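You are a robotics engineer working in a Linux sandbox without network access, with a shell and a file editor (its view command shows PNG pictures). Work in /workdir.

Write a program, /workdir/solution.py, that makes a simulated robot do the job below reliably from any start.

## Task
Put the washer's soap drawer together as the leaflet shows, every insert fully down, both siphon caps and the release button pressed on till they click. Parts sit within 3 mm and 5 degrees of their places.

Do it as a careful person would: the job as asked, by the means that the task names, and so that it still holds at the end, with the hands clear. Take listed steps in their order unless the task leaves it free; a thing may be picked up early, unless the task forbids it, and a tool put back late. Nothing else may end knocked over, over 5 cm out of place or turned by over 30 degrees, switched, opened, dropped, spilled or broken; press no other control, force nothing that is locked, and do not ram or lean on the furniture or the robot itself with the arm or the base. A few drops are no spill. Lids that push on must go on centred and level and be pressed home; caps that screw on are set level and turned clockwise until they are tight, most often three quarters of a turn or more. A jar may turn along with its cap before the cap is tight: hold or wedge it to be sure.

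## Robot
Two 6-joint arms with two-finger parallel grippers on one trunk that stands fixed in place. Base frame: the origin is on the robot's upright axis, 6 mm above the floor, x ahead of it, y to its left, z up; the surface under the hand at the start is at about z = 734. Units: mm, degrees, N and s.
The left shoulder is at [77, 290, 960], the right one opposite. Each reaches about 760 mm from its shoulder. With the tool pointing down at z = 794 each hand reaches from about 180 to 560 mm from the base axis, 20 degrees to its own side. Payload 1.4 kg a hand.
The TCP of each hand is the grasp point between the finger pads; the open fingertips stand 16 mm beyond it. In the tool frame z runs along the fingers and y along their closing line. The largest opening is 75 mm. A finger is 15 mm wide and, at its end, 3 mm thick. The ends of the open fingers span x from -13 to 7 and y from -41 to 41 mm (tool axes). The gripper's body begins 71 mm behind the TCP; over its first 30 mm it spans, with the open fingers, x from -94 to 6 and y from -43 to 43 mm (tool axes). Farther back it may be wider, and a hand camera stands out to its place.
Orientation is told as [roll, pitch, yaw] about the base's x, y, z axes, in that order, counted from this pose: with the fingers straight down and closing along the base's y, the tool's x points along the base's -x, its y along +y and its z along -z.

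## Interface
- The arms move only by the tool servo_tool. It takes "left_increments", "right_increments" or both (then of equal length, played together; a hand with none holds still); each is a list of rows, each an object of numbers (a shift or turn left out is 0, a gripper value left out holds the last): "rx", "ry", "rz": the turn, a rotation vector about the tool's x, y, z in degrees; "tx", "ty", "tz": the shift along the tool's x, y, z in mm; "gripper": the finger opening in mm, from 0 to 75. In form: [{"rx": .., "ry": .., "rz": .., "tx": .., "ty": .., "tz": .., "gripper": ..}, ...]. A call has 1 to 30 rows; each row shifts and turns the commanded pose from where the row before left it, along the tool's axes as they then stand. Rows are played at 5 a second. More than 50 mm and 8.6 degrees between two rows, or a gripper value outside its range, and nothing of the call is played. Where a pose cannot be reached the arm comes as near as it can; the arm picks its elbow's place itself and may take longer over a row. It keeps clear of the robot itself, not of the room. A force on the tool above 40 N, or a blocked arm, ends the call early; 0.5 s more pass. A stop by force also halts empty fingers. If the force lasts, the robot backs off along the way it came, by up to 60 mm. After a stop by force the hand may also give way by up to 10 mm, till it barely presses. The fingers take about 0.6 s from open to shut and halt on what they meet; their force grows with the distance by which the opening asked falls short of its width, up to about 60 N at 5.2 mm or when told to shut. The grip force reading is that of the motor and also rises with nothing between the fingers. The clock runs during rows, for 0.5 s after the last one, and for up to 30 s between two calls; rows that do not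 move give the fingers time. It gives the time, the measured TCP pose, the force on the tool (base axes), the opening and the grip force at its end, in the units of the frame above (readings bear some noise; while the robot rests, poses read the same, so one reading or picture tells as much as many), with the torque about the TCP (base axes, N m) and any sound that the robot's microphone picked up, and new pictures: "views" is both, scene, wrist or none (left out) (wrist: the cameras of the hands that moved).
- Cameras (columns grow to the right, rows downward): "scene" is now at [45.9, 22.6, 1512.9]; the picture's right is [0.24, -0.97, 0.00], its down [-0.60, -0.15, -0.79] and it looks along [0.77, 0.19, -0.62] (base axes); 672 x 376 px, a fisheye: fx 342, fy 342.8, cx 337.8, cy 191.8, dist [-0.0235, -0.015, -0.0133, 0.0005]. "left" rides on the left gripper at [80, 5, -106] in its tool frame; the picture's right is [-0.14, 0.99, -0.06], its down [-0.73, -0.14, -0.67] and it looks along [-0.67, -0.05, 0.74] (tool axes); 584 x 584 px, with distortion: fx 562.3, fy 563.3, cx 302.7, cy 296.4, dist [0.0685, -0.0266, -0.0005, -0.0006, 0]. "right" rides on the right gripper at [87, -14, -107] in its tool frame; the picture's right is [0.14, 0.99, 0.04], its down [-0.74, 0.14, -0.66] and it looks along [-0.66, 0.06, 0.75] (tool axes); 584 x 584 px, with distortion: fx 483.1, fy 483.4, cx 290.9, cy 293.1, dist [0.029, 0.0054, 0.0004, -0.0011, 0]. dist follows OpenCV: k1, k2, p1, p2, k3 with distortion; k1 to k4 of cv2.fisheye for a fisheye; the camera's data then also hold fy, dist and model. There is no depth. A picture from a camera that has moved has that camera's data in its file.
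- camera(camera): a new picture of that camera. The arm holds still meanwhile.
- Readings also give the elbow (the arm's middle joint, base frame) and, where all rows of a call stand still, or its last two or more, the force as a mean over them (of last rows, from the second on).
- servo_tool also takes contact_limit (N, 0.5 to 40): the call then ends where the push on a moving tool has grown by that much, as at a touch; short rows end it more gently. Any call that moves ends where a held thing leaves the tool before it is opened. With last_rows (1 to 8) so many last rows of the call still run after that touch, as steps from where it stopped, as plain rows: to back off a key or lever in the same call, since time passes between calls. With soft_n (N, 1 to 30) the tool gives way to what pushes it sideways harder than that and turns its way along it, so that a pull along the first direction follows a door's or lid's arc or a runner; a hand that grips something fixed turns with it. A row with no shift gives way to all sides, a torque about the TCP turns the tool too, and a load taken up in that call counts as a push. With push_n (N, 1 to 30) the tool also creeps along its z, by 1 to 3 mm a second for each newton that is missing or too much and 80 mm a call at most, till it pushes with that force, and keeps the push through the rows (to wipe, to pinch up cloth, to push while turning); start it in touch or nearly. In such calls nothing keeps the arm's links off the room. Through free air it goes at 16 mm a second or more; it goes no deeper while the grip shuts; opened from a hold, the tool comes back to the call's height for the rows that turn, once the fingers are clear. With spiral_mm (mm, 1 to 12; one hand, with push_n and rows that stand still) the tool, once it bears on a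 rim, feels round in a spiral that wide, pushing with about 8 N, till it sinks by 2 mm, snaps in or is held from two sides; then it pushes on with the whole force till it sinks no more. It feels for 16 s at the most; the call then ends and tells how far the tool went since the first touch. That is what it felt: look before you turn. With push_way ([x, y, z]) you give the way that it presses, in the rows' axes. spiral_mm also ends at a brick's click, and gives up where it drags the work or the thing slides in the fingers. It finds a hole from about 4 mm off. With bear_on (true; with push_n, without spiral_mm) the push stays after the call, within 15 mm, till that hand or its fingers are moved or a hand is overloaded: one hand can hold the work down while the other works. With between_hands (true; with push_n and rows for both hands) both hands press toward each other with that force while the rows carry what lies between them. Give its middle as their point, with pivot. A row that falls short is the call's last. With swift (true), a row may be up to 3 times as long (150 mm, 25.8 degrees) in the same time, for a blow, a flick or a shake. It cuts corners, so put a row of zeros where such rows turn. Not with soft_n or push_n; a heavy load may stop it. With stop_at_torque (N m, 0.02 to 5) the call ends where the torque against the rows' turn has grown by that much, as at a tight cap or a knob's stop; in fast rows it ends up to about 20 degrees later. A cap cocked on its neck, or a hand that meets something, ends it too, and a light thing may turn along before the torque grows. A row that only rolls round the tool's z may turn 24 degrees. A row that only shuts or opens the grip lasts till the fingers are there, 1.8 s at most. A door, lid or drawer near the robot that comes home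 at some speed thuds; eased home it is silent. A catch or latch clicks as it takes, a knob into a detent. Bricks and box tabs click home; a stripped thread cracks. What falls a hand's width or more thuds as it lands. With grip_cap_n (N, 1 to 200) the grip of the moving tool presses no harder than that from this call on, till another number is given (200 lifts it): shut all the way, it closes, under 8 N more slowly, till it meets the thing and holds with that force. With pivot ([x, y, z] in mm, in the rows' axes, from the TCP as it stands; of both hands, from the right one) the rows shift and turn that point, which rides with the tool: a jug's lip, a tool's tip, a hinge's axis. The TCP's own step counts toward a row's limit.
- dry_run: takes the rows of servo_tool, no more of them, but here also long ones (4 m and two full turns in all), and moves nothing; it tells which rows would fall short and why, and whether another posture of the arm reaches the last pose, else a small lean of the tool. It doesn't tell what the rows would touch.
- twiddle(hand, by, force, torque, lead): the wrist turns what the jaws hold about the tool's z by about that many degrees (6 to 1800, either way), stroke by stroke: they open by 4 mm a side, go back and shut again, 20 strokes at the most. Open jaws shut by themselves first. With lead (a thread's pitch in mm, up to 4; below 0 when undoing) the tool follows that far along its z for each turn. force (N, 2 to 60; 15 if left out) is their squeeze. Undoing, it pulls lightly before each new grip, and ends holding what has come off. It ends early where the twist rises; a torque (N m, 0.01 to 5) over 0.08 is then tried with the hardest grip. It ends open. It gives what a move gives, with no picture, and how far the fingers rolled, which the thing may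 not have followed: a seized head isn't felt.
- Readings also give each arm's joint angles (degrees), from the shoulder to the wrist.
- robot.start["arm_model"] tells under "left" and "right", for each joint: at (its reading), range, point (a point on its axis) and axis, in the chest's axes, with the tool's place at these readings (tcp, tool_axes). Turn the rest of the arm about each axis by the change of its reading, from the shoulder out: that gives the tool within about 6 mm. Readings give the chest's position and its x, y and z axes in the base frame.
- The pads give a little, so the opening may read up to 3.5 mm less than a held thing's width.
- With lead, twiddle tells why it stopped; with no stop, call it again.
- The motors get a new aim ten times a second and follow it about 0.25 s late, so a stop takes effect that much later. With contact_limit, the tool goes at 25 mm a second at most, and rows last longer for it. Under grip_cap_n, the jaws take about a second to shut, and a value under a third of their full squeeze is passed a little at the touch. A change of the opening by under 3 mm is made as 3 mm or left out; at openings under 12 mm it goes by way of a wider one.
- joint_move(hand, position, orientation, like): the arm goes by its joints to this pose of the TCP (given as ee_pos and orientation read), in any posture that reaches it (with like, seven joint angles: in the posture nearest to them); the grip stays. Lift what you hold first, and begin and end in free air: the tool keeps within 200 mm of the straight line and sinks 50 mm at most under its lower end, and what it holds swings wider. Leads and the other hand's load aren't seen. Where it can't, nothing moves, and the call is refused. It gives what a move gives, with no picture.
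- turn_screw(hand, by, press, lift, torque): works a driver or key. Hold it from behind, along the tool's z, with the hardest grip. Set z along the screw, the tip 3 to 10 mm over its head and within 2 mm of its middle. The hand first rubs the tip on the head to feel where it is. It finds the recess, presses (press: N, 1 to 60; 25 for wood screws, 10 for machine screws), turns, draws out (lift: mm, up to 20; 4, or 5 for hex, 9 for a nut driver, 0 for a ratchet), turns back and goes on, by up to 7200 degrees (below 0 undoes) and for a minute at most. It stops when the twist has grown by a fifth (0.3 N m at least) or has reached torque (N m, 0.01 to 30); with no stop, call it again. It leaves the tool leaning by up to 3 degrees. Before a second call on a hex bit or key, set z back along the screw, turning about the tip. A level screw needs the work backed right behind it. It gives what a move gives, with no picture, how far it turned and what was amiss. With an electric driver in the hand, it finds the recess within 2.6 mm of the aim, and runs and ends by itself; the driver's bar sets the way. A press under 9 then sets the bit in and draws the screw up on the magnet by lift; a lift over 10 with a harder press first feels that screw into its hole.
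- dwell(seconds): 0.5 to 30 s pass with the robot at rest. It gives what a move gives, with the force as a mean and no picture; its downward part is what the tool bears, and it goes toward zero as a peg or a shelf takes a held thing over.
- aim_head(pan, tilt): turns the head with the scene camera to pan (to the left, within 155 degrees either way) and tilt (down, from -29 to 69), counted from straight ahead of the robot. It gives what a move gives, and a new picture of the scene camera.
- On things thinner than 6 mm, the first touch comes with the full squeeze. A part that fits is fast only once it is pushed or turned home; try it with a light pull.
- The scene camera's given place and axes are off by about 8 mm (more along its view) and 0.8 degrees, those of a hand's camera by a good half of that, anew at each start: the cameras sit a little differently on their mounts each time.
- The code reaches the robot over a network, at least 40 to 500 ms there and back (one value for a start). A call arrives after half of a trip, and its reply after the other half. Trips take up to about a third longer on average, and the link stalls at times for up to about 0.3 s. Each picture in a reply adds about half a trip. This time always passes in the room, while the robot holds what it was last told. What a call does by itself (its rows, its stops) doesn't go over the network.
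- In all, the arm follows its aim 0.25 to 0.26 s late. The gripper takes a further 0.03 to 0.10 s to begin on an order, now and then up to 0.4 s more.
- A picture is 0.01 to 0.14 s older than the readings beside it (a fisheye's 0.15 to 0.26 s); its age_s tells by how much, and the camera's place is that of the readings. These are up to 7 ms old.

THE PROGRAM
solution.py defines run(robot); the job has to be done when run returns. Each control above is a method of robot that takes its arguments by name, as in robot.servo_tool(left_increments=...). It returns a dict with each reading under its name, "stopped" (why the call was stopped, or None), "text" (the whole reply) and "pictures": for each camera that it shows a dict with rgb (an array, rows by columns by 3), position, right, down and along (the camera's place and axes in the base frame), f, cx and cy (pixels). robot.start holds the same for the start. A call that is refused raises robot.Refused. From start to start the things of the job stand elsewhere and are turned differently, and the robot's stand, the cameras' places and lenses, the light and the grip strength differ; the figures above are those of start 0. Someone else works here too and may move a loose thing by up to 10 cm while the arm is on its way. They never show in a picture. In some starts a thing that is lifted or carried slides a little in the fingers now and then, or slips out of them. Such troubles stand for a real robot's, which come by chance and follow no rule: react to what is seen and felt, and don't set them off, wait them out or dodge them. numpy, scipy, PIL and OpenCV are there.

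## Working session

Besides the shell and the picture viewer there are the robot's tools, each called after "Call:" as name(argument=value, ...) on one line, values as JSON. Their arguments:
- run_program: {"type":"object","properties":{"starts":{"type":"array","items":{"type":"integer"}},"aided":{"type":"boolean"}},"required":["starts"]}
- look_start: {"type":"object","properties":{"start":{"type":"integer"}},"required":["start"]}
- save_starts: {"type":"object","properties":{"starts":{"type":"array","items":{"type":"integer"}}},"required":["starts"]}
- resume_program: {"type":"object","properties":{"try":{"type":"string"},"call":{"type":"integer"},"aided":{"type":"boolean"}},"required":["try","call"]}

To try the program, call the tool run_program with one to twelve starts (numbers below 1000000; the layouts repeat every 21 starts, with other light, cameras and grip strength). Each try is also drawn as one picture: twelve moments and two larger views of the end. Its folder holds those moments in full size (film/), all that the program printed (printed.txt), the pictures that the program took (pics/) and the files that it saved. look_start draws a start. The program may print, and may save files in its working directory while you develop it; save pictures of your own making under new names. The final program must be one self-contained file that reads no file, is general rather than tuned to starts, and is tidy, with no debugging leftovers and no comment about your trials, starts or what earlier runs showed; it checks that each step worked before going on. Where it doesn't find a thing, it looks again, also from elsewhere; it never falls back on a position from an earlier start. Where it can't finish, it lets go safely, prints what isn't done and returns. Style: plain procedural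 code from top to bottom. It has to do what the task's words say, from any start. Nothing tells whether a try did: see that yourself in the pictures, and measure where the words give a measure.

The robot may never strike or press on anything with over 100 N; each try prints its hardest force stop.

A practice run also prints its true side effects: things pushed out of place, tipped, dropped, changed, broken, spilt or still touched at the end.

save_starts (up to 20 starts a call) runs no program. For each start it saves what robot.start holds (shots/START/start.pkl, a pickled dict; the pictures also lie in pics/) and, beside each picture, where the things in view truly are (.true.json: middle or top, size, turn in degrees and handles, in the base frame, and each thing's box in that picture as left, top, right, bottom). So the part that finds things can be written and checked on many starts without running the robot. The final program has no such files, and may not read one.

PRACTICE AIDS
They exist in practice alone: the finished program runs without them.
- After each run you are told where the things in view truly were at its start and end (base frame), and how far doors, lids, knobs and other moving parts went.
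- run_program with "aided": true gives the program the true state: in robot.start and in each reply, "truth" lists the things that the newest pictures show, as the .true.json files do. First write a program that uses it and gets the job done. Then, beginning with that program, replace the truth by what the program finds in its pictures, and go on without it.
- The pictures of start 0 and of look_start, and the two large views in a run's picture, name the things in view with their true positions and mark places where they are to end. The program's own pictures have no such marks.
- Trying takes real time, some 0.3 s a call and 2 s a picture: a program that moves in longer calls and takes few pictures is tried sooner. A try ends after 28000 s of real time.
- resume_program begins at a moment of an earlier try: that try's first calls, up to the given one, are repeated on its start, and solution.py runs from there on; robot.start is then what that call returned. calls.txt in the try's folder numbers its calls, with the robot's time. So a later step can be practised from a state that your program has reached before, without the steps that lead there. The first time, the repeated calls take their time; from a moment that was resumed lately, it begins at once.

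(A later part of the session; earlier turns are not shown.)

```bash
cd /workdir && cat src/c_vision.py && cat dev/v.py dev/lib.py
```

```text
# ---------------------------------------------------------------------------
# Seeing: fitting the edges of a known shape to pictures
# ---------------------------------------------------------------------------
def inside(shape, points):
    """Which points, given in the shape's own frame, lie in its material."""
    p = points[..., None, :]
    boxes, rounds = shape["boxes"], shape["rounds"]
    in_box = ((p > boxes[:, ::2]) & (p < boxes[:, 1::2])).all(-1).any(-1)
    in_round = ((norm(p[..., :2] - rounds[:, :2], axis=-1) < rounds[:, 2])
                & (p[..., 2] > rounds[:, 3]) & (p[..., 2] < rounds[:, 4])).any(-1)
    return in_box | in_round


def make_shape(boxes=(), rounds=(), rings=(), spacing=2.0):
    """A shape of boxes (x0, x1, y0, y1, z0, z1) and upright cylinders (x, y, radius, z0, z1),
    with points and directions along its edges. Rings (radius, z) are the mouths of bores."""
    shape = {"boxes": np.array(boxes, float).reshape(-1, 6), "rounds": np.array(rounds, float).reshape(-1, 5)}
    points, tangents = [], []
    for box in shape["boxes"].reshape(-1, 3, 2):
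        for along in range(3):
            a, b = (along + 1) % 3, (along + 2) % 3
            length = box[along, 1] - box[along, 0]
            count = max(2, int(length / spacing))
            for u in box[a]:
                for v in box[b]:
                    line = np.zeros((count, 3))
                    line[:, along] = box[along, 0] + (np.arange(count) + 1) * length / (count + 1)
                    line[:, a], line[:, b] = u, v
                    filled = sum(inside(shape, line + 0.05 * (i * np.eye(3)[a] + j * np.eye(3)[b])).astype(int)
                                 for i in (-1, 1) for j in (-1, 1))
                    points += list(line[filled % 2 == 1])
                    tangents += [np.eye(3)[along]] * int((filled % 2 == 1).sum())
    circles = [(x, y, r, z) for x, y, r, *ends in rounds for z in ends] + [(0, 0, r, z) for r, z in rings]
    for x, y, r, z in circles:
        for a in np.linspace(0, 2 * np.pi, max(12, int(2 * np.pi * r / spacing)), endpoint=False):
            points.append((x + r * np.cos(a), y + r * np.sin(a), z))
            tangents.append((-np.sin(a), np.cos(a), 0))
    shape["points"], shape["tangents"] = np.array(points), np.array(tangents)
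    return shape


def blocked(shape, eye, points, grow=-0.08):
    """Which sight lines from the eye to the points pass through the shape (all in its own frame)."""
    rays = points - eye
    rays = np.where(np.abs(rays) < 1e-9, 1e-9, rays)[:, None]
    boxes, rounds = shape["boxes"], shape["rounds"]
    a, b = (boxes[:, ::2] - grow - eye) / rays, (boxes[:, 1::2] + grow - eye) / rays
    enter, leave = np.minimum(a, b).max(-1), np.maximum(a, b).min(-1)
    hit = (np.maximum(enter, 0) < np.minimum(leave, 1)).any(-1)
    if len(rounds):
        offset = eye[:2] - rounds[:, :2]
        square = (rays[..., :2] ** 2).sum(-1)
        middle = -(rays[..., :2] * offset).sum(-1) / square
        half = np.sqrt(np.maximum(middle ** 2 - ((offset ** 2).sum(-1) - (rounds[:, 2] + grow) ** 2) / square, 0))
        a, b = (rounds[:, 3] - grow - eye[2]) / rays[..., 2], (rounds[:, 4] + grow - eye[2]) / rays[..., 2]
        enter = np.maximum(middle - half, np.minimum(a, b))
        leave = np.minimum(middle + half, np.maximum(a, b))
        hit |= (np.maximum(enter, 0) < np.minimum(leave, 1)).any(-1)
    return hit


def outline(shape, eye):
    """The edge points of a shape, and their directions, that an eye in the shape's frame sees."""
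    points, tangents = [shape["points"]], [shape["tangents"]]
    for x, y, r, z0, z1 in shape["rounds"]:
        towards = np.arctan2(eye[1] - y, eye[0] - x)
        spread = np.arccos(min(1, r / max(np.hypot(eye[0] - x, eye[1] - y), 1e-6)))
        heights = np.linspace(z0, z1, int((z1 - z0) / 1.5) + 2)[1:-1]
        for a in (towards - spread, towards + spread):
            points.append(np.outer(heights, Z) + (x + r * np.cos(a), y + r * np.sin(a), 0))
            tangents.append(np.tile(Z, (len(heights), 1)))
    points, tangents = np.vstack(points), np.vstack(tangents)
    seen = ~blocked(shape, eye, points)
    return points[seen], tangents[seen]


def make_view(picture):
    """A picture with its lens, its pose and its contrast gradients."""
    axes = np.array([picture["right"], picture["down"], picture["along"]], float).T
    smooth = cv2.GaussianBlur(picture["rgb"].astype(np.float32), (0, 0), 0.9)
    level = cv2.GaussianBlur(smooth.mean(-1), (0, 0), 6)[..., None] + 15
    return {"pose": pose(picture["position"], Rotation.from_matrix(axes).as_matrix()),
            "focal": np.array([picture["f"], picture.get("fy", picture["f"])]),
            "centre": np.array([picture["cx"], picture["cy"]]),
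            "dist": np.array(picture.get("dist", np.zeros(5)), float),
            "fisheye": picture.get("model") == "fisheye",
            "rgb": smooth,
            "gx": cv2.Sobel(smooth, -1, 1, 0, scale=1 / 8) / level,
            "gy": cv2.Sobel(smooth, -1, 0, 1, scale=1 / 8) / level,
            "free": np.pad(np.ones(np.subtract(level.shape[:2], 6), np.uint8), 3)}


def project(view, points):
    local = (np.asarray(points, float) - view["pose"][:3, 3]) @ view["pose"][:3, :3]
    flat = local[..., :2] / np.maximum(local[..., 2:], 1.0)
    r2 = (flat ** 2).sum(-1, keepdims=True) + 1e-12
    k = view["dist"]
    if view["fisheye"]:
        t = np.arctan(np.sqrt(r2))
        flat = flat * t * (1 + t ** 2 * (k[0] + t ** 2 * (k[1] + t ** 2 * (k[2] + t ** 2 * k[3])))) / np.sqrt(r2)
    else:
        r2 = np.minimum(r2, 1.2)
        skew = 2 * np.clip(flat, -1, 1) @ k[[3, 2]]
        flat = flat * (1 + r2 * (k[0] + r2 * (k[1] + r2 * k[4])) + skew[..., None]) + r2 * k[[3, 2]]
    return flat * view["focal"] + view["centre"]


def sight_lines(view, pixels):
    flat = (np.array(pixels, float).reshape(-1, 1, 2) - view["centre"]) / view["focal"]
    undistort = cv2.fisheye.undistortPoints if view["fisheye"] else cv2.undistortPoints
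    flat = undistort(flat, np.eye(3), view["dist"]).reshape(-1, 2)
    return unit(np.c_[flat, np.ones(len(flat))] @ view["pose"][:3, :3].T)


def at_height(view, pixels, height):
    lines, eye = sight_lines(view, pixels), view["pose"][:3, 3]
    return eye + lines * (height - eye[2]) / np.minimum(lines[:, 2:], -1e-3)


def pick_pixels(image, pixels):
    """Nearest-pixel values; beyond the picture those of its border."""
    columns = np.clip(pixels[..., 0] + 0.5, 0, image.shape[1] - 1).astype(int)
    rows = np.clip(pixels[..., 1] + 0.5, 0, image.shape[0] - 1).astype(int)
    return image[rows, columns]


def in_sight(view, points, screens=()):
    """Which points show in the picture, clear of the fingers and of the screens (shape, pose, margin)."""
    seen = pick_pixels(view["free"], project(view, points)) > 0
    for shape, place, margin in list(screens) + view.get("screens", []):
        back = inv(place)
        seen &= ~blocked(shape, apply(back, view["pose"][:3, 3]), apply(back, points), margin)
    return seen


def edge_normals(view, points, tangents):
    """Pixels of edge points, the edges' normals there, and which edges are not seen end on."""
    pixels = project(view, points)
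    along = project(view, points + 0.5 * tangents) - pixels
    broad = np.abs((unit(points - view["pose"][:3, 3]) * tangents).sum(-1)) < 0.97
    return pixels, unit(along)[:, ::-1] * (1, -1), broad


def edge_strength(gx, gy, nx, ny):
    """How clearly the gradients show an edge with the given normal, from 0 to 1."""
    across = np.sqrt(((gx * nx + gy * ny) ** 2).mean(-1))
    along = np.sqrt(((gx * ny - gy * nx) ** 2).mean(-1))
    clear = np.maximum(across - 0.8 * along - 0.002, 0)
    return clear / (clear + 0.012)


def match_edges(view, shape, place, reach, screens=()):
    """For each visible edge point, the best picture edge within reach (pixels) across it."""
    own, tangents = outline(shape, apply(inv(place), view["pose"][:3, 3]))
    points = apply(place, own)
    pixels, normals, broad = edge_normals(view, points, tangents @ place[:3, :3].T)
    keep = broad & in_sight(view, points, screens)
    own, pixels, normals = own[keep], pixels[keep], normals[keep]
    if not len(own):
        return own, pixels, normals, np.zeros(0), np.zeros(0)
    steps = np.arange(-np.ceil(2 * reach) - 2, np.ceil(2 * reach) + 3)
    grid = (pixels[:, None] + steps[:, None] * normals[:, None]).astype(np.float32)
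    aside = (1.5 * normals[:, None, ::-1] * (1, -1)).astype(np.float32)
    gx, gy = (sum(cv2.remap(view[g], grid + s * aside, None, cv2.INTER_LINEAR) for s in (-1, 0, 1)) / 3
              for g in ("gx", "gy"))
    profile = edge_strength(gx, gy, normals[:, None, :1], normals[:, None, 1:])
    before, here, after = profile[:, :-2], profile[:, 1:-1], profile[:, 2:]
    merit = here * ((here >= before) & (here > after)) * np.exp(-0.5 * (steps[1:-1] / reach) ** 2)
    best = np.arange(len(own)), merit.argmax(1)
    bend = np.minimum(before[best] - 2 * here[best] + after[best], -1e-6)
    offset = steps[1:-1][best[1]] + np.clip(0.5 * (before[best] - after[best]) / bend, -0.5, 0.5)
    return own, pixels + offset[:, None] * normals, normals, here[best] * (merit[best] > 0.02), offset


def nudged(place, step, pivot):
    """A pose shifted by step[:3] and turned by step[3:] about the pivot."""
    rotation = turn(step[3:])
    return pose(pivot + step[:3] - rotation @ pivot, rotation) @ place


def difference(place, other, pivot):
    """The step that nudges the other pose onto this one."""
    change = place @ inv(other)
    return np.r_[apply(change, pivot) - pivot, turn_vector(change)]


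def trust(spreads, axes=np.eye(3)):
    """Information matrix for spreads of shift and turn along the given axes."""
    both = np.kron(np.eye(2), axes)
    return both @ np.diag(1.0 / np.square(np.asarray(spreads, float))) @ both.T


def fit_edges(views, shape, place, belief, reaches=(5, 3, 2, 1.5, 1.5), screens=(), expected=None, pivot=None):
    """Move a shape till its edges lie on those of the pictures, held to the expected pose by the belief.
    Gives the pose, the share of its visible edges that the pictures confirm, their number,
    and the information that they give about the pose."""
    expected = place if expected is None else expected
    pivot = apply(expected, shape["points"].mean(0)) if pivot is None else pivot
    information = np.zeros((6, 6))
    for reach in reaches:
        matches = [match_edges(view, shape, place, reach, screens) for view in views]
        for _ in range(3):
            information, pull = np.zeros((6, 6)), -belief @ difference(place, expected, pivot)
            for view, (own, found, normals, strength, _) in zip(views, matches):
                points = apply(place, own)
                pixels = project(view, points)
                slope = np.stack([((project(view, points + 0.1 * e) - pixels) * normals).sum(1) * 10
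                                  for e in np.eye(3)], 1)
                slope = np.c_[slope, np.radians(np.cross(points - pivot, slope))]
                miss = ((found - pixels) * normals).sum(1)
                weight = 0.5 * strength / (1 + (miss / (0.7 * reach)) ** 2) ** 2
                information += slope.T @ (slope * weight[:, None])
                pull += slope.T @ (weight * miss)
            place = nudged(place, np.linalg.solve(information + belief, pull), pivot)
    checks = [match_edges(view, shape, place, 1.5, screens)[3:] for view in views]
    agreement = np.concatenate([strength * np.exp(-0.5 * (offset / 1.2) ** 2) for strength, offset in checks])
    return {"pose": place, "score": agreement.sum() / (len(agreement) + 5), "count": len(agreement),
            "information": information, "pivot": pivot}


def edge_maps(view, blur):
    """Edge strength for eight directions, smeared over about so many pixels, above the local average."""
    maps = view.setdefault("maps", {})
    if 0 not in maps:
        maps[0] = [edge_strength(view["gx"], view["gy"], np.float32(np.cos(a)), np.float32(np.sin(a)))
                   * view["free"] for a in np.arange(8) * np.pi / 8]
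    if blur not in maps:
        spot = cv2.getStructuringElement(cv2.MORPH_ELLIPSE, (2 * (blur // 2) + 1,) * 2)
        wide = [cv2.GaussianBlur(cv2.dilate(m, spot), (0, 0), 0.5 * blur) for m in maps[0]]
        maps[blur] = np.stack([(m - 0.5 * cv2.blur(m, (41, 41))) * view["free"] for m in wide], -1)
    return maps[blur]


def score_shifts(view, shape, place, shifts, blur, most=150):
    """How well a shape's edges agree with a picture for each of many shifts of its pose."""
    own, tangents = outline(shape, apply(inv(place), view["pose"][:3, 3]))
    some = np.linspace(0, len(own) - 1, min(most, len(own))).astype(int)
    points = apply(place, own[some])
    _, normals, broad = edge_normals(view, points, tangents[some] @ place[:3, :3].T)
    bins = np.round(np.arctan2(normals[broad, 1], normals[broad, 0]) * 8 / np.pi).astype(int) % 8
    maps = edge_maps(view, blur)
    pixels = project(view, points[broad] + shifts[:, None])
    pixels = np.clip(pixels + 0.5, 0, (maps.shape[1] - 1, maps.shape[0] - 1)).astype(int)
    return maps[pixels[..., 1], pixels[..., 0], bins].sum(1) / max(len(bins), 1)


def shift_grid(radius, step, first=X, second=Y):
    line = np.arange(-int(radius / step), int(radius / step) + 1) * step
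    a, b = (g.ravel() for g in np.meshgrid(line, line))
    near = np.hypot(a, b) <= radius + 1e-6
    return np.outer(a[near], first) + np.outer(b[near], second)


import sys,os,time;sys.path.insert(0,'/workdir/dev')
from lib import *
for f in sorted(glob.glob('/workdir/src/*.py')): exec(compile(open(f).read(),f,'exec'))
def draw(view,items,scale=1,crop=None,flip=True):
    im=bright(np.clip(view['rgb'],0,255));im=cv2.resize(im,None,fx=scale,fy=scale,interpolation=cv2.INTER_CUBIC)
    allp=[]
    for k,(shape,place) in enumerate(items):
        own,_=outline(shape,apply(inv(place),view['pose'][:3,3]));P=apply(place,own);px=project(view,P);ok=in_sight(view,P)
        px=(px+.5)*scale-.5;allp.append(px)
        for p in px[ok]: cv2.circle(im,tuple((p*16).round().astype(int)),14 if scale>1 else 8,[(255,0,0),(0,255,0),(255,255,0),(255,0,255),(0,255,255)][k%5],-1,cv2.LINE_AA,4)
    if crop:
        c=np.clip((allp[0].min(0)+allp[0].max(0))/2-crop/2,0,np.array(im.shape[1::-1])-crop).astype(int);im=im[c[1]:c[1]+crop,c[0]:c[0]+crop]
    return np.ascontiguousarray(im[::-1,::-1] if flip and not view['fisheye'] else im)
def rectify(view,T,o,u,v,w,h,s=5,grid=10):
    a,b=np.meshgrid(np.arange(w*s)/s,np.arange(h*s)/s)
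    uv=project(view,apply(T,np.array(o)+a[...,None]*u+b[...,None]*v)).astype(np.float32)
    im=cv2.remap(view['raw'] if 'raw' in view else view['rgb'],uv,None,cv2.INTER_CUBIC).astype(float)
    im=np.clip((im-np.percentile(im,1))*255/(np.percentile(im,99.7)-np.percentile(im,1)),0,255).astype(np.uint8)
    im[::grid*s,::s]=(255,0,0);im[::s,::grid*s]=(255,0,0)
    return im
import numpy as np, cv2, pickle, json, glob
from scipy.spatial.transform import Rotation as Rot
np.set_printoptions(precision=2,suppress=True,linewidth=200)
def KK(p): return np.array([[p['f'],0,p['cx']],[0,p.get('fy',p['f']),p['cy']],[0,0,1.]])
def axes(p): return np.array([p['right'],p['down'],p['along']],float).T
def rays(p,uv):
    uv=np.array(uv,float).reshape(-1,1,2)
    if p['model']=='fisheye': n=cv2.fisheye.undistortPoints(uv,KK(p),np.array(p['dist'],float))
    else: n=cv2.undistortPoints(uv,KK(p),np.array(p['dist'],float))
    d=np.c_[n.reshape(-1,2),np.ones(len(uv))]@axes(p).T
    return d/np.linalg.norm(d,axis=1)[:,None]
def onz(p,uv,z):
    d=rays(p,uv);o=np.array(p['position']);return o+d*((z-o[2])/d[:,2])[:,None]
def proj(p,X):
    c=(np.array(X,float).reshape(-1,3)-p['position'])@axes(p)
    f=cv2.fisheye.projectPoints if p['model']=='fisheye' else cv2.projectPoints
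    return f(c.reshape(-1,1,3),np.zeros(3),np.zeros(3),KK(p),np.array(p['dist'],float))[0].reshape(-1,2)
def bright(rgb,g=0.6): return (255*(rgb/255.)**g).astype(np.uint8)
def montage(ims,n=3,path='/tmp/m.png',scale=1):
    ims=[cv2.resize(i,None,fx=scale,fy=scale,interpolation=cv2.INTER_AREA if scale<1 else cv2.INTER_CUBIC) for i in ims]
    H=max(i.shape[0] for i in ims);W=max(i.shape[1] for i in ims)
    ims=[cv2.copyMakeBorder(i,0,H-i.shape[0],0,W-i.shape[1],0) for i in ims]
    while len(ims)%n: ims.append(np.zeros_like(ims[0]))
    cv2.imwrite(path,np.vstack([np.hstack(ims[i:i+n]) for i in range(0,len(ims),n)])[:,:,::-1])
def label(im,t):
    im=np.ascontiguousarray(im);cv2.putText(im,str(t),(5,22),0,0.7,(255,255,0),2);return im
```

```bash
cd /workdir && cat dev/m1.py dev/m3.py dev/m4.py dev/m5.py dev/x_photo.py survey.py; cat solution.py
```

```text
exec(open('/workdir/dev/v.py').read())
L=[l for l in pickle.load(open('runs/007_start0/log.pkl','rb')) if l[0]]
def drawer(a,b,t=2.5):
    return make_shape([(a,b,-60,60,0,t),(a,a+t,-60,60,t,48),(b-t,b,-60,60,t,48),(a+t,b-t,-60,-60+t,t,48),(a+t,b-t,60-t,60,t,48),(a+t,b-t,-t/2,t/2,t,48)],spacing=4)
D=pose([450,-14,745],turn(Z*-86))
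def fmask(view,tool,gap):
    for s in (-1,1):
        pts=np.array([(x,s*(gap/2+y),z) for x,z,t in[(7,17,3),(-5,17,3),(7,-50,28),(-50,-33,20),(-95,-48,28),(7,-70,28),(-95,-70,28)] for y in (0,t)])
        m=np.zeros_like(view['free']);cv2.fillConvexPoly(m,cv2.convexHull(project(view,apply(tool,pts)).astype(np.int32)),1)
        view['free']&=1-cv2.dilate(m,np.ones((15,15),np.uint8))
    view['free'][470:]=0
V={}
for i,l in enumerate(L[1:],1):
    v=make_view(l[3]['pictures'][l[1]]);v['raw']=l[3]['pictures'][l[1]]['rgb'];v['hand']=l[1];v['tool']=read_pose(l[3],l[1]);fmask(v,v['tool'],75);V[i]=v
if __name__=='__main__':
  ims=[];out={}
  for i in [1,2,3,4,5,6,7,8,9,10,21,22,23,24,25,26,27]:
    v=V[i];res=[]
    S=drawer(-121.5,102.5);G=shift_grid(30,1.5,*v['pose'][:3,:2].T);C=[]
    for yaw in (-4,-2,0,2,4):
      for d in (-10,0,10):
        P=nudged(D,np.r_[v['pose'][:3,2]*d,v['pose'][:3,2]*yaw],D[:3,3]);s=score_shifts(v,S,P,G,4);C.append((s.max(),shifted(P,G[s.argmax()])))
    C.sort(key=lambda c:-c[0])
    f=max([fit_edges([v],S,c[1],trust([20]*3+[4]*3),(8,6,5,4,3,2,2,1.5)) for c in C[:5]],key=lambda f:f['score'])
    out[i]=f['pose'];print(i,round(f['score'],2),f['count'],difference(f['pose'],D,v['tool'][:3,3]))
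    ims.append(label(draw(v,[(S,f['pose'])]),i))
  pickle.dump(out,open('/tmp/dp.pkl','wb'));montage([ims[k] for k in(1,2,5,11,12,13)],3,scale=0.9)
exec(open('/workdir/dev/bundle.py').read())
dp=pickle.load(open('/tmp/dp2.pkl','rb'));ids=[i for i in dp if i not in(9,27)]
def build(p):
    globals().update({'_'+k:v for k,v in p.items()})
    B=[(-110,110,-60,60,0,3),(-110,-107,-60,60,3,48),(107,110,-60,60,3,48),(-107,107,-60,-57,3,48),(-107,107,57,60,3,48),(-107,107,-1.5,1.5,3,48),
       (_rn,-110,-_rny,_rny,_rz0,_rz),(_rh,_rn,-_rhy,_rhy,_rz0,_rz),(110,_tx,-_ty,_ty,_tz0,_tz1)]
    for c,lane,pair in ((_dv,1,1),(_gt,-1,1),(_st,-1,0)):
        for x in ((c-_gap-1.5,c+_gap+1.5) if pair else (c,)):
            for y0,y1 in ((1.5,1.5+_rib),(57-_rib,57)): B.append((x-1.5,x+1.5,*sorted((lane*y0,lane*y1)),3,_ribz))
    B+=[(_l0,_l1,1.5,1.5+_lw,_lz0,_lz1),(_l0,_l1,57-_lw,57,_lz0,_lz1)]
    for s in (-1,1):
        B.append((110.6,_bx,*sorted((s*_by0,s*_by1)),0,_bz))
        for a,b in((_b0,_b1),(_b2,_b3)):B.append((a,b,*sorted((s*60.6,s*_bw)),0,_bz))
    R=[(x,_cy,_cr,3,_cz) for x in (_c1,_c2)]+[(x,_cy,_ur,_cz,_uz) for x in (_c1,_c2)]+[(_sx,_sy,_sr,_tz1,_sz)]
    return make_shape(B,R,spacing=1.507)
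P=dict(rn=-114,rny=20,rz0=0.5,rz=47.8,rh=-117,rhy=30,tx=140,ty=12,tz0=31,tz1=37,dv=-0.5,gt=-25,st=61,gap=2,rib=4,ribz=43,l0=12,l1=105,lw=3,lz0=36,lz1=40,bx=119,by0=22,by1=48,bz=10,b0=-88,b1=-52,b2=52,b3=88,bw=69,cy=29.25,cr=9,cz=6,c1=-56,c2=65,ur=4,uz=25,sx=126,sy=0,sr=4,sz=45)
P,ps=bundle(build,P,list(P),[V[i] for i in ids],[dp[i]@pose((-10.3,0,0)) for i in ids],(6,5,4,4,3,3,2,2,1.5,1.2),ps=4)
dp=dict(zip(ids,ps));pickle.dump(dp,open('dev/dp3.pkl','wb'))
S=build(P)
def cr(i,pt):
    im=draw(V[i],[(S,dp[i])],3,flip=False);c=(project(V[i],apply(dp[i],pt))*3).astype(int).clip(260,1752-260);return im[c[1]-260:c[1]+260,c[0]-260:c[0]+260][::-1,::-1]
montage([cr(3,(100,10,35)),cr(5,(100,10,35)),cr(24,(-80,10,35))],3)
exec(open('/workdir/dev/bundle.py').read())
def G(p): globals().update({'_'+k:v for k,v in p.items()})
def plate(p):
    G(p);return make_shape([(-_t,_t,-27,27,0,_h),(-_t,_t,-_w,_w,_h,_H)],spacing=1.507)
def strainer(p):
    G(p);return make_shape([(-_a,_a,-27,27,0,2),(-_a,-_a+_t,-27,27,2,_h),(_a-_t,_a,-27,27,2,_h),(-_a+_t,_a-_t,-27,-27+_t,2,_h),(-_a+_t,_a-_t,27-_t,27,2,_h),(-_c,_c,-27+_t,27-_t,_cz,_h),(-_u,_u,-_w,_w,_h,_H)],spacing=1.507)
def grille(p):
    G(p);xs=[0,_s,_s+_g,_s+_p,_s+_p+_g,_s+2*_p,_s+2*_p+_g,50.5]
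    B=[(-50.5,50.5,_e,_W,0,_h),(-50.5,50.5,-_W,-_e,0,_h),(-_l,_l,-_w,_w,_h,_H)]+[(*sorted((s*a,s*b)),-_e,_e,0,_h) for s in(-1,1) for a,b in zip(xs[::2],xs[1::2])]
    return make_shape(B,spacing=1.507)
def panel(p):
    G(p);B=[(-_t,0,-75,75,0,_H),(0,_d,-_o,_o,_z0,_z1)]
    for s in(-1,1):B+=[(0,_d,*sorted((s*_i,s*_o)),0,_z0),(_g,_d,*sorted((s*_l,s*_i)),0,_z0)]
    return make_shape(B,spacing=1.507)
J={'plate':(plate,dict(t=1.5,h=40,w=12,H=62),(420,195,745),-105,[34,36,37,38,39,9]),
 'strainer':(strainer,dict(a=22,t=2.5,h=38,c=2,cz=32,u=2.01,w=12,H=62),(394,-291,745),13,[11,12,13,14,15]),
 'grille':(grille,dict(s=24,g=4,p=8,e=19,W=27,h=5,l=16,w=6,H=23),(547,-324,745),18,[16,17,18]),
 'panel':(panel,dict(t=13,H=66,d=7.5,o=35,z0=48,z1=52,i=31,g=4,l=22),(522,335,745),139,[28,29,30,31,32,33])}
ims=[];out={}
for n in sys.argv[1:]:
    b,P,pos,yaw,ids=J[n];S=b(P);D=pose(pos,turn(Z*yaw));ps=[]
    for i in ids:
        v=V[i];Gd=shift_grid(30,1.,*v['pose'][:3,:2].T);C=[]
        E=D if v['hand']=='left' else nudged(D,np.array([0,9,5,.3,-2,-1.6]),v['tool'][:3,3])
        for d in (-12,-6,0,6,12):
            Q=shifted(E,v['pose'][:3,2]*d);s=score_shifts(v,S,Q,Gd,3);C.append((s.max(),shifted(Q,Gd[s.argmax()])))
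        f=max([fit_edges([v],S,c[1],trust([5]*3+[1]*3)) for c in C],key=lambda f:f['score']);ps.append(f['pose'])
    print(n);P,ps=bundle(b,P,list(P),[V[i] for i in ids],ps,(5,5,4,4,3,3,2,2,1.5),trust([5]*3+[1]*3),4)
    out[n]=dict(zip(ids,ps))
    if n=='panel':
        ims+=[draw(V[i],[(b(P),p)],1.5,500) for i,p in list(zip(ids,ps))[:3]]
        ims+=[rectify(V[29],ps[1],(P['d'],-40,70),Y,-Z,80,80,6)]
    else: ims+=[draw(V[i],[(b(P),p)],2,500) for i,p in list(zip(ids,ps))[:2 if n=='strainer' else 1]]
montage(ims,4,scale=.9)
exec(open('/workdir/dev/bundle.py').read())
def G(p): globals().update({'_'+k:v for k,v in p.items()})
def wire(segs):
    pts=[];tan=[]
    for a,b,n in segs:
        a=np.array(a,float);b=np.array(b,float);pts+=list(np.linspace(a,b,n+2)[1:-1]);tan+=[unit(b-a)]*n
    return {'boxes':np.zeros((0,6)),'rounds':np.zeros((0,5)),'points':np.array(pts),'tangents':np.array(tan)}
def fing(p,gap=75):
    G(p);S=[]
    for s in(-1,1):
        f=lambda x,y,z:(x,s*(gap/2+y),z)
        S+=[(f(_x0,_y0,15),f(_x1,_y1,-30),40),(f(6,_t0,15),f(6,_t1,-6),14),(f(6,_t2,-12),f(6,_t3,-40),20),(f(6,0,_zt),f(-3,0,_zt),6),(f(6,_i0,15),f(6,_i1,-40),20)]
    return wire(S)
VS=[];TS=[]
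for s in list(range(23))+[42]:
    d=pickle.load(open(f'shots/{s}/start.pkl','rb'))
    for h in HANDS:
        v=make_view(d['pictures'][h]);v['pose']=inv(read_pose(d,h))@v['pose'];VS.append(v)
P=dict(x0=-4,y0=0,x1=-47,y1=1,t0=2.5,t1=7,t2=10,t3=22,zt=16,i0=0,i1=1)
for rnd in range(2):
    S=fing(P);ps=[]
    for v in VS:
        Gd=shift_grid(10,.5,*v['pose'][:3,:2].T);C=[]
        for d in np.arange(-10,11,2.):
            Q=pose(v['pose'][:3,2]*d);s=score_shifts(v,S,Q,Gd,3);C.append((s.max(),shifted(Q,Gd[s.argmax()])))
        v.pop('maps');ps.append(max(C,key=lambda c:c[0])[1])
    P,ps=bundle(fing,P,[k for k in P if k not in('y0','zt')],VS,ps,(8,6,5,4,3,2,2,1.5),trust([3]*3+[.3]*3),3)
E=np.array([difference(p,np.eye(4),np.array([0,0,10])) for p in ps]);print(E.mean(0),E.std(0));print(np.array([fit_edges([v],fing(P),p,trust([3]*3+[.3]*3),())['score'] for v,p in zip(VS,ps)]))
montage([draw(VS[i],[(fing(P),ps[i])])[100:480] for i in (0,1,10)],3)
for i in range(40,47):
    v=make_view(L[i][3]['pictures']['left']);v['pose']=inv(V[i]['tool'])@v['pose'];g=L[i][3]['left_finger_gap']
    f=fit_edges([v],fing(P,g),ps[0],trust([3]*3+[.3]*3));print(g,f['score'].round(2),difference(f['pose'],np.eye(4),np.array([0,0,10])))
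import pickle
CMD={};LOG=[]
def rows_for(hand,poses):
    rows=[]
    for T in poses:
        d=inv(CMD[hand])@T;rv=turn_vector(d)
        rows.append(dict(zip(('tx','ty','tz','rx','ry','rz'),map(float,np.r_[d[:3,3],rv]))));CMD[hand]=T
    return rows
def go(robot,hand,T,gap=None,views='wrist',tag=''):
    q0=inverse(hand,CMD[hand]);q1=inverse(hand,T)
    assert np.isfinite(q0+q1).all()
    for n in range(2,100):
        P=[forward(hand,q0+(q1-q0)*s) for s in np.linspace(0,1,n+1)]
        D=[inv(a)@b for a,b in zip(P,P[1:])]
        if max(norm(d[:3,3]) for d in D)<35 and max(norm(turn_vector(d)) for d in D)<8: break
    rows=rows_for(hand,P[1:])+[{} for _ in range(3)]
    if gap is not None: rows[0]['gripper']=gap
    for i in range(0,len(rows),30):
        r=robot.servo_tool(**{hand+'_increments':rows[i:i+30]},views=views if i+30>=len(rows) else 'none')
        if r['stopped']: print('STOP',r['text']); raise RuntimeError
    LOG.append((tag,hand,T,r)); return r
def look(robot,hand,pt,dist,yaw,pitch,tag,roll=0):
    R=turn(Z*yaw)@turn(Y*pitch)@turn(X*roll)@DOWN
    d=unit([-0.50,0,0.87])
    T=pose(np.array(pt)-R@(np.array([83,0,-105])+d*dist),R)
    q=inverse(hand,T)
    pts=apply(T,[[0,41,16],[0,-41,16],[-94,45,-71],[-94,-45,-71],[110,0,-110],[-90,0,-260],[-44,50,-260],[-44,-50,-260]])
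    if not(np.all(q>JOINT_LOW+4) and np.all(q<JOINT_HIGH-4) and q[2]>25) or pts[:,2].min()<(835 if tag not in('cap','button','grille') else 800) or (pts[:,0]-640-(pts[:,2]-733)*0.45).max()>0:
        print('skip',tag,hand,yaw,pitch,q.round(),pts[:,2].min());return
    mid=shifted(CMD[hand],Z*max(0,890-CMD[hand][2,3]))
    if np.isfinite(inverse(hand,mid)).all() and inverse(hand,mid)[3]<86: go(robot,hand,mid,views='none')
    mid=shifted(T,Z*max(0,890-T[2,3]))
    if np.isfinite(inverse(hand,mid)).all() and inverse(hand,mid)[3]<86: go(robot,hand,mid,views='none')
    go(robot,hand,T,tag=tag)
def run(robot):
  import faulthandler,os; faulthandler.dump_traceback_later(600,exit=True,file=open('hang.txt','w'))
  try:
    for h in HANDS:
        robot.joint_move(hand=h,position=[270,450*SIDE[h],980],orientation=[0,0,0]);CMD[h]=pose([270,450*SIDE[h],980],DOWN)
    LOG.append(('scene','scene',None,robot.aim_head(pan=-5,tilt=58)))
    D=pose([450,-14,745],turn(Z*-86))
    h='right'
    for x,dist,yaw,pitch in [(0,330,20,-10),(0,300,90,-10),(60,240,30,10),(60,230,45,0),(100,230,90,0),(100,240,135,0),(0,230,0,0),(60,250,-45,0),(-60,240,0,-10),(-60,240,90,-10),(120,280,90,-30)]:
        look(robot,h,apply(D,[x,0,30]),dist,yaw,pitch,'drawer')
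    for yaw,pitch,dist in [(13,15,215),(-77,25,215),(13,-20,270),(-77,-20,270),(55,0,220)]: look(robot,h,[394,-291,780],dist,yaw,pitch,'strainer')
    for yaw,pitch,dist in [(18,0,215),(-72,0,215),(18,-25,240),(90,-25,240)]: look(robot,h,[547,-324,755],dist,yaw,pitch,'grille')
    for yaw,pitch,dist in [(18,5,210),(30,-30,260)]: look(robot,h,[466,-212,752],dist,yaw,pitch,'button')
    go(robot,h,pose([270,-450,980],DOWN),views='none')
    h='left'
    for x,dist,yaw,pitch in [(0,330,-20,-10),(-100,230,-90,0),(-100,230,-90,12),(-110,230,0,12),(-110,230,-45,0),(-110,240,-135,0),(-120,280,-90,-30),(30,240,-90,-15)]:
        look(robot,h,apply(D,[x,0,30]),dist,yaw,pitch,'drawer')
    for yaw,pitch,dist in [(-41,5,240),(-41,-20,280),(49,5,240),(110,-10,260),(100,15,240),(0,0,240)]: look(robot,h,[520,337,780],dist,yaw,pitch,'panel')
    for yaw,pitch,dist in [(-105,-20,270),(-15,12,230),(-15,-20,270),(75,-10,250)]: look(robot,h,[420,195,776],dist,yaw,pitch,'gate')
    for yaw,pitch,dist in [(-86,-10,270),(4,5,230),(90,-15,260),(-57,-10,260)]: look(robot,h,[515,215,776],dist,yaw,pitch,'divider')
    for g in (60,45,30,16,8,0,75): go(robot,h,pose([440,30,870],turn(Z*-30)@turn(Y*-10)@DOWN),gap=g,tag='fingers')
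  finally:
    pickle.dump(LOG,open('log.pkl','wb'))
import json,glob,pickle,sys
for s in map(int,sys.argv[1:]):
    try: d=pickle.load(open(f'shots/{s}/start.pkl','rb'))
    except: continue
    T={}
    for c in ['scene','left','right']:
        for t in json.load(open(f'shots/{s}/pics/000_{c}.true.json'))['things']:
            T[(t['name'],tuple(t.get('centre',t.get('top',[]))))]=t
    print('==',s,d['head pan, tilt'],d['left_ee_pos'],d['right_ee_pos'])
    for k in sorted(T):
        t=dict(T[k]); t.pop('box',0); t.pop('size'); print('   ',*t.values())
import cv2
import numpy as np
from scipy import ndimage
from scipy.spatial.transform import Rotation

# ---------------------------------------------------------------------------
# Poses (4 x 4 matrices; mm and degrees) and the arms' kinematics
# ---------------------------------------------------------------------------
X, Y, Z = np.eye(3)
HANDS = ("left", "right")
SIDE = {"left": 1.0, "right": -1.0}
DOWN = np.diag([-1.0, 1.0, -1.0])
JOINT_LOW = np.array([-140.0, -88.0, 2.0, -88.0, -88.0, -118.0])
JOINT_HIGH = np.array([140.0, 118.0, 175.0, 88.0, 88.0, 118.0])
WRIST_IN_TOOL = np.array([-44.0, 0.0, -166.3])
inv = np.linalg.inv
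norm = np.linalg.norm


def unit(v):
    v = np.asarray(v, float)
    return v / np.maximum(norm(v, axis=-1, keepdims=True), 1e-12)


def turn(vector):
    """Rotation matrix of a rotation vector in degrees."""
    return cv2.Rodrigues(np.radians(np.asarray(vector, float)))[0]


def turn_vector(rotation):
    return Rotation.from_matrix(rotation[:3, :3]).as_rotvec(degrees=True)


def angle_between(a, b):
    return float(np.degrees(np.arccos(np.clip(unit(a) @ unit(b), -1, 1))))


def turn_onto(a, b):
    """The smallest rotation that takes direction a to direction b."""
    axis = np.cross(a, b)
    if norm(axis) < 1e-9:
        axis = np.cross(a, X if abs(unit(a)[0]) < 0.9 else Y)
    return turn(unit(axis) * angle_between(a, b))


def pose(position=(0, 0, 0), rotation=None):
    result = np.eye(4)
    result[:3, 3] = position
    if rotation is not None:
        result[:3, :3] = rotation
    return result


def apply(transform, points):
    return np.asarray(points, float) @ transform[:3, :3].T + transform[:3, 3]


def shifted(transform, vector):
    return pose(vector) @ transform


def forward(hand, q):
    """Tool pose for six joint angles, each counted about the base's own axes."""
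    heading = turn(Z * q[0])
    upper = heading @ turn(Y * q[1])
    fore = heading @ turn(Y * (q[1] + q[2] - 90))
    wrist = heading @ turn(Y * (q[1] + q[2] + q[3] - 180))
    rotation = wrist @ turn(X * q[4]) @ turn(Z * q[5]) @ DOWN
    position = (np.array([60, 300 * SIDE[hand], 960]) + heading @ (20, 0, 0) + upper @ (0, 0, 264)
                + fore @ (245, 0, 60) + wrist @ (0, 0, -74) - rotation @ WRIST_IN_TOOL)
    return pose(position, rotation)


def inverse(hand, tools):
    """Joint angles for one tool pose or a stack of them; NaN beyond the arm's length."""
    rotation = tools[..., :3, :3]
    w = tools[..., :3, 3] + rotation @ WRIST_IN_TOOL - (60, 300 * SIDE[hand], 960)
    heading = np.arctan2(w[..., 1], w[..., 0])
    c, s = np.cos(heading)[..., None], np.sin(heading)[..., None]
    m = rotation @ DOWN
    ahead, left, up = c * m[..., 0, :] + s * m[..., 1, :], c * m[..., 1, :] - s * m[..., 0, :], m[..., 2, :]
    pitch = np.arctan2(ahead[..., 2], up[..., 2])
    sway = -np.arcsin(np.clip(left[..., 2], -1, 1))
    roll = np.arctan2(left[..., 0], left[..., 1])
    out = np.hypot(w[..., 0], w[..., 1]) - 20 + 74 * np.sin(pitch)
    high = w[..., 2] + 74 * np.cos(pitch)
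    fore = np.hypot(245, 60)
    cosine = (out ** 2 + high ** 2 - 264 ** 2 - fore ** 2) / (2 * 264 * fore)
    bend = np.arccos(np.where(np.abs(cosine) <= 1, cosine, np.nan))
    shoulder = np.arctan2(out, high) - np.arctan2(fore * np.sin(bend), 264 + fore * np.cos(bend))
    elbow = bend + np.arctan2(60, 245)
    return np.degrees(np.stack([heading, shoulder, elbow, pitch + np.pi - shoulder - elbow, sway, roll], -1))


def read_pose(reply, hand):
    rotation = Rotation.from_euler("xyz", reply[hand + "_orientation"], degrees=True).as_matrix()
    return pose(reply[hand + "_ee_pos"], rotation @ DOWN)


def jacobian(hand, q):
    """Shift (mm) and turn (degrees) of the tool for one degree of each joint."""
    here = forward(hand, q)
    columns = []
    for step in np.eye(6) * 0.01:
        there = forward(hand, q + step)
        columns.append(np.r_[there[:3, 3] - here[:3, 3], turn_vector(there @ inv(here))] / 0.01)
    return np.array(columns).T


import pickle
CMD={};LOG=[]
def rows_for(hand,poses):
    rows=[]
    for T in poses:
        d=inv(CMD[hand])@T;rv=turn_vector(d)
        rows.append(dict(zip(('tx','ty','tz','rx','ry','rz'),map(float,np.r_[d[:3,3],rv]))));CMD[hand]=T
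    return rows
def go(robot,hand,T,gap=None,views='wrist',tag=''):
    q0=inverse(hand,CMD[hand]);q1=inverse(hand,T)
    assert np.isfinite(q0+q1).all()
    for n in range(2,100):
        P=[forward(hand,q0+(q1-q0)*s) for s in np.linspace(0,1,n+1)]
        D=[inv(a)@b for a,b in zip(P,P[1:])]
        if max(norm(d[:3,3]) for d in D)<35 and max(norm(turn_vector(d)) for d in D)<8: break
    rows=rows_for(hand,P[1:])+[{} for _ in range(3)]
    if gap is not None: rows[0]['gripper']=gap
    for i in range(0,len(rows),30):
        r=robot.servo_tool(**{hand+'_increments':rows[i:i+30]},views=views if i+30>=len(rows) else 'none')
        if r['stopped']: print('STOP',r['text']); raise RuntimeError
    LOG.append((tag,hand,T,r)); return r
def look(robot,hand,pt,dist,yaw,pitch,tag,roll=0):
    R=turn(Z*yaw)@turn(Y*pitch)@turn(X*roll)@DOWN
    d=unit([-0.50,0,0.87])
    T=pose(np.array(pt)-R@(np.array([83,0,-105])+d*dist),R)
    q=inverse(hand,T)
    pts=apply(T,[[0,41,16],[0,-41,16],[-94,45,-71],[-94,-45,-71],[110,0,-110],[-90,0,-260],[-44,50,-260],[-44,-50,-260]])
    if not(np.all(q>JOINT_LOW+4) and np.all(q<JOINT_HIGH-4) and q[2]>25) or pts[:,2].min()<(835 if tag not in('cap','button','grille') else 800) or (pts[:,0]-640-(pts[:,2]-733)*0.45).max()>0:
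        print('skip',tag,hand,yaw,pitch,q.round(),pts[:,2].min());return
    mid=shifted(CMD[hand],Z*max(0,890-CMD[hand][2,3]))
    if np.isfinite(inverse(hand,mid)).all() and inverse(hand,mid)[3]<86: go(robot,hand,mid,views='none')
    mid=shifted(T,Z*max(0,890-T[2,3]))
    if np.isfinite(inverse(hand,mid)).all() and inverse(hand,mid)[3]<86: go(robot,hand,mid,views='none')
    go(robot,hand,T,tag=tag)

def sendq(robot,hand,qs,tag):
    r=robot.servo_tool(**{hand+'_increments':rows_for(hand,[forward(hand,q) for q in qs])})
    LOG.append((tag,hand,CMD[hand],r));r.pop('truth',0);return r
def run(robot):
  import faulthandler; faulthandler.dump_traceback_later(900,exit=True,file=open('hang.txt','w'))
  try:
    for h in HANDS:
        robot.joint_move(hand=h,position=[270,450*SIDE[h],980],orientation=[0,0,0]);CMD[h]=pose([270,450*SIDE[h],980],DOWN)

    h='right'
    T=pose([480,-80,850],turn(Z*20)@turn(Y*-10)@DOWN)
    go(robot,h,T,views='none',gap=0);q=inverse(h,T)
    for j,step in ((2,.12),(3,.08),(4,.08),(1,.15)):
        for a in np.r_[np.arange(1,21),[20]*3,np.arange(19,-16,-1),0]*step: sendq(robot,h,[q+a*np.eye(6)[j]],'j%d'%j)
    T=pose([480,-270,800],DOWN);go(robot,h,shifted(T,Z*60),views='none');go(robot,h,T,views='none')
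    for z in np.r_[np.arange(785,725,-4)]: 
        r=sendq(robot,h,[inverse(h,pose([480,-270,z],DOWN))],'press')
        if r.get('right_ft_force',[0,0,0])[2]>18: break
    for d in [(0,2),(0,4),(0,6),(0,8),(0,11),(0,14),(0,7),(0,0),(3,0),(6,0),(9,0),(12,0),(0,0),(-4,0),(-8,0),(-12,0),(0,0)]:
        r=sendq(robot,h,[inverse(h,pose([480+d[0],-270+d[1],z],DOWN))],'side')
    for z in (z+5,z+10,z+15,z+20,z+25,785): r=sendq(robot,h,[inverse(h,pose([480,-270,z],DOWN))],'press')
    for kw in (dict(push_n=3),{},dict(push_n=10),{},dict(push_n=25),{}):
        r=robot.servo_tool(right_increments=[{}]*15,**kw);LOG.append(('push',h,CMD[h],r));print(kw,r.get('text'))
    r=robot.servo_tool(right_increments=[{'tz':-10}]*6);LOG.append(('push',h,CMD[h],r))
  finally:
    pickle.dump(LOG,open('log.pkl','wb'))
```

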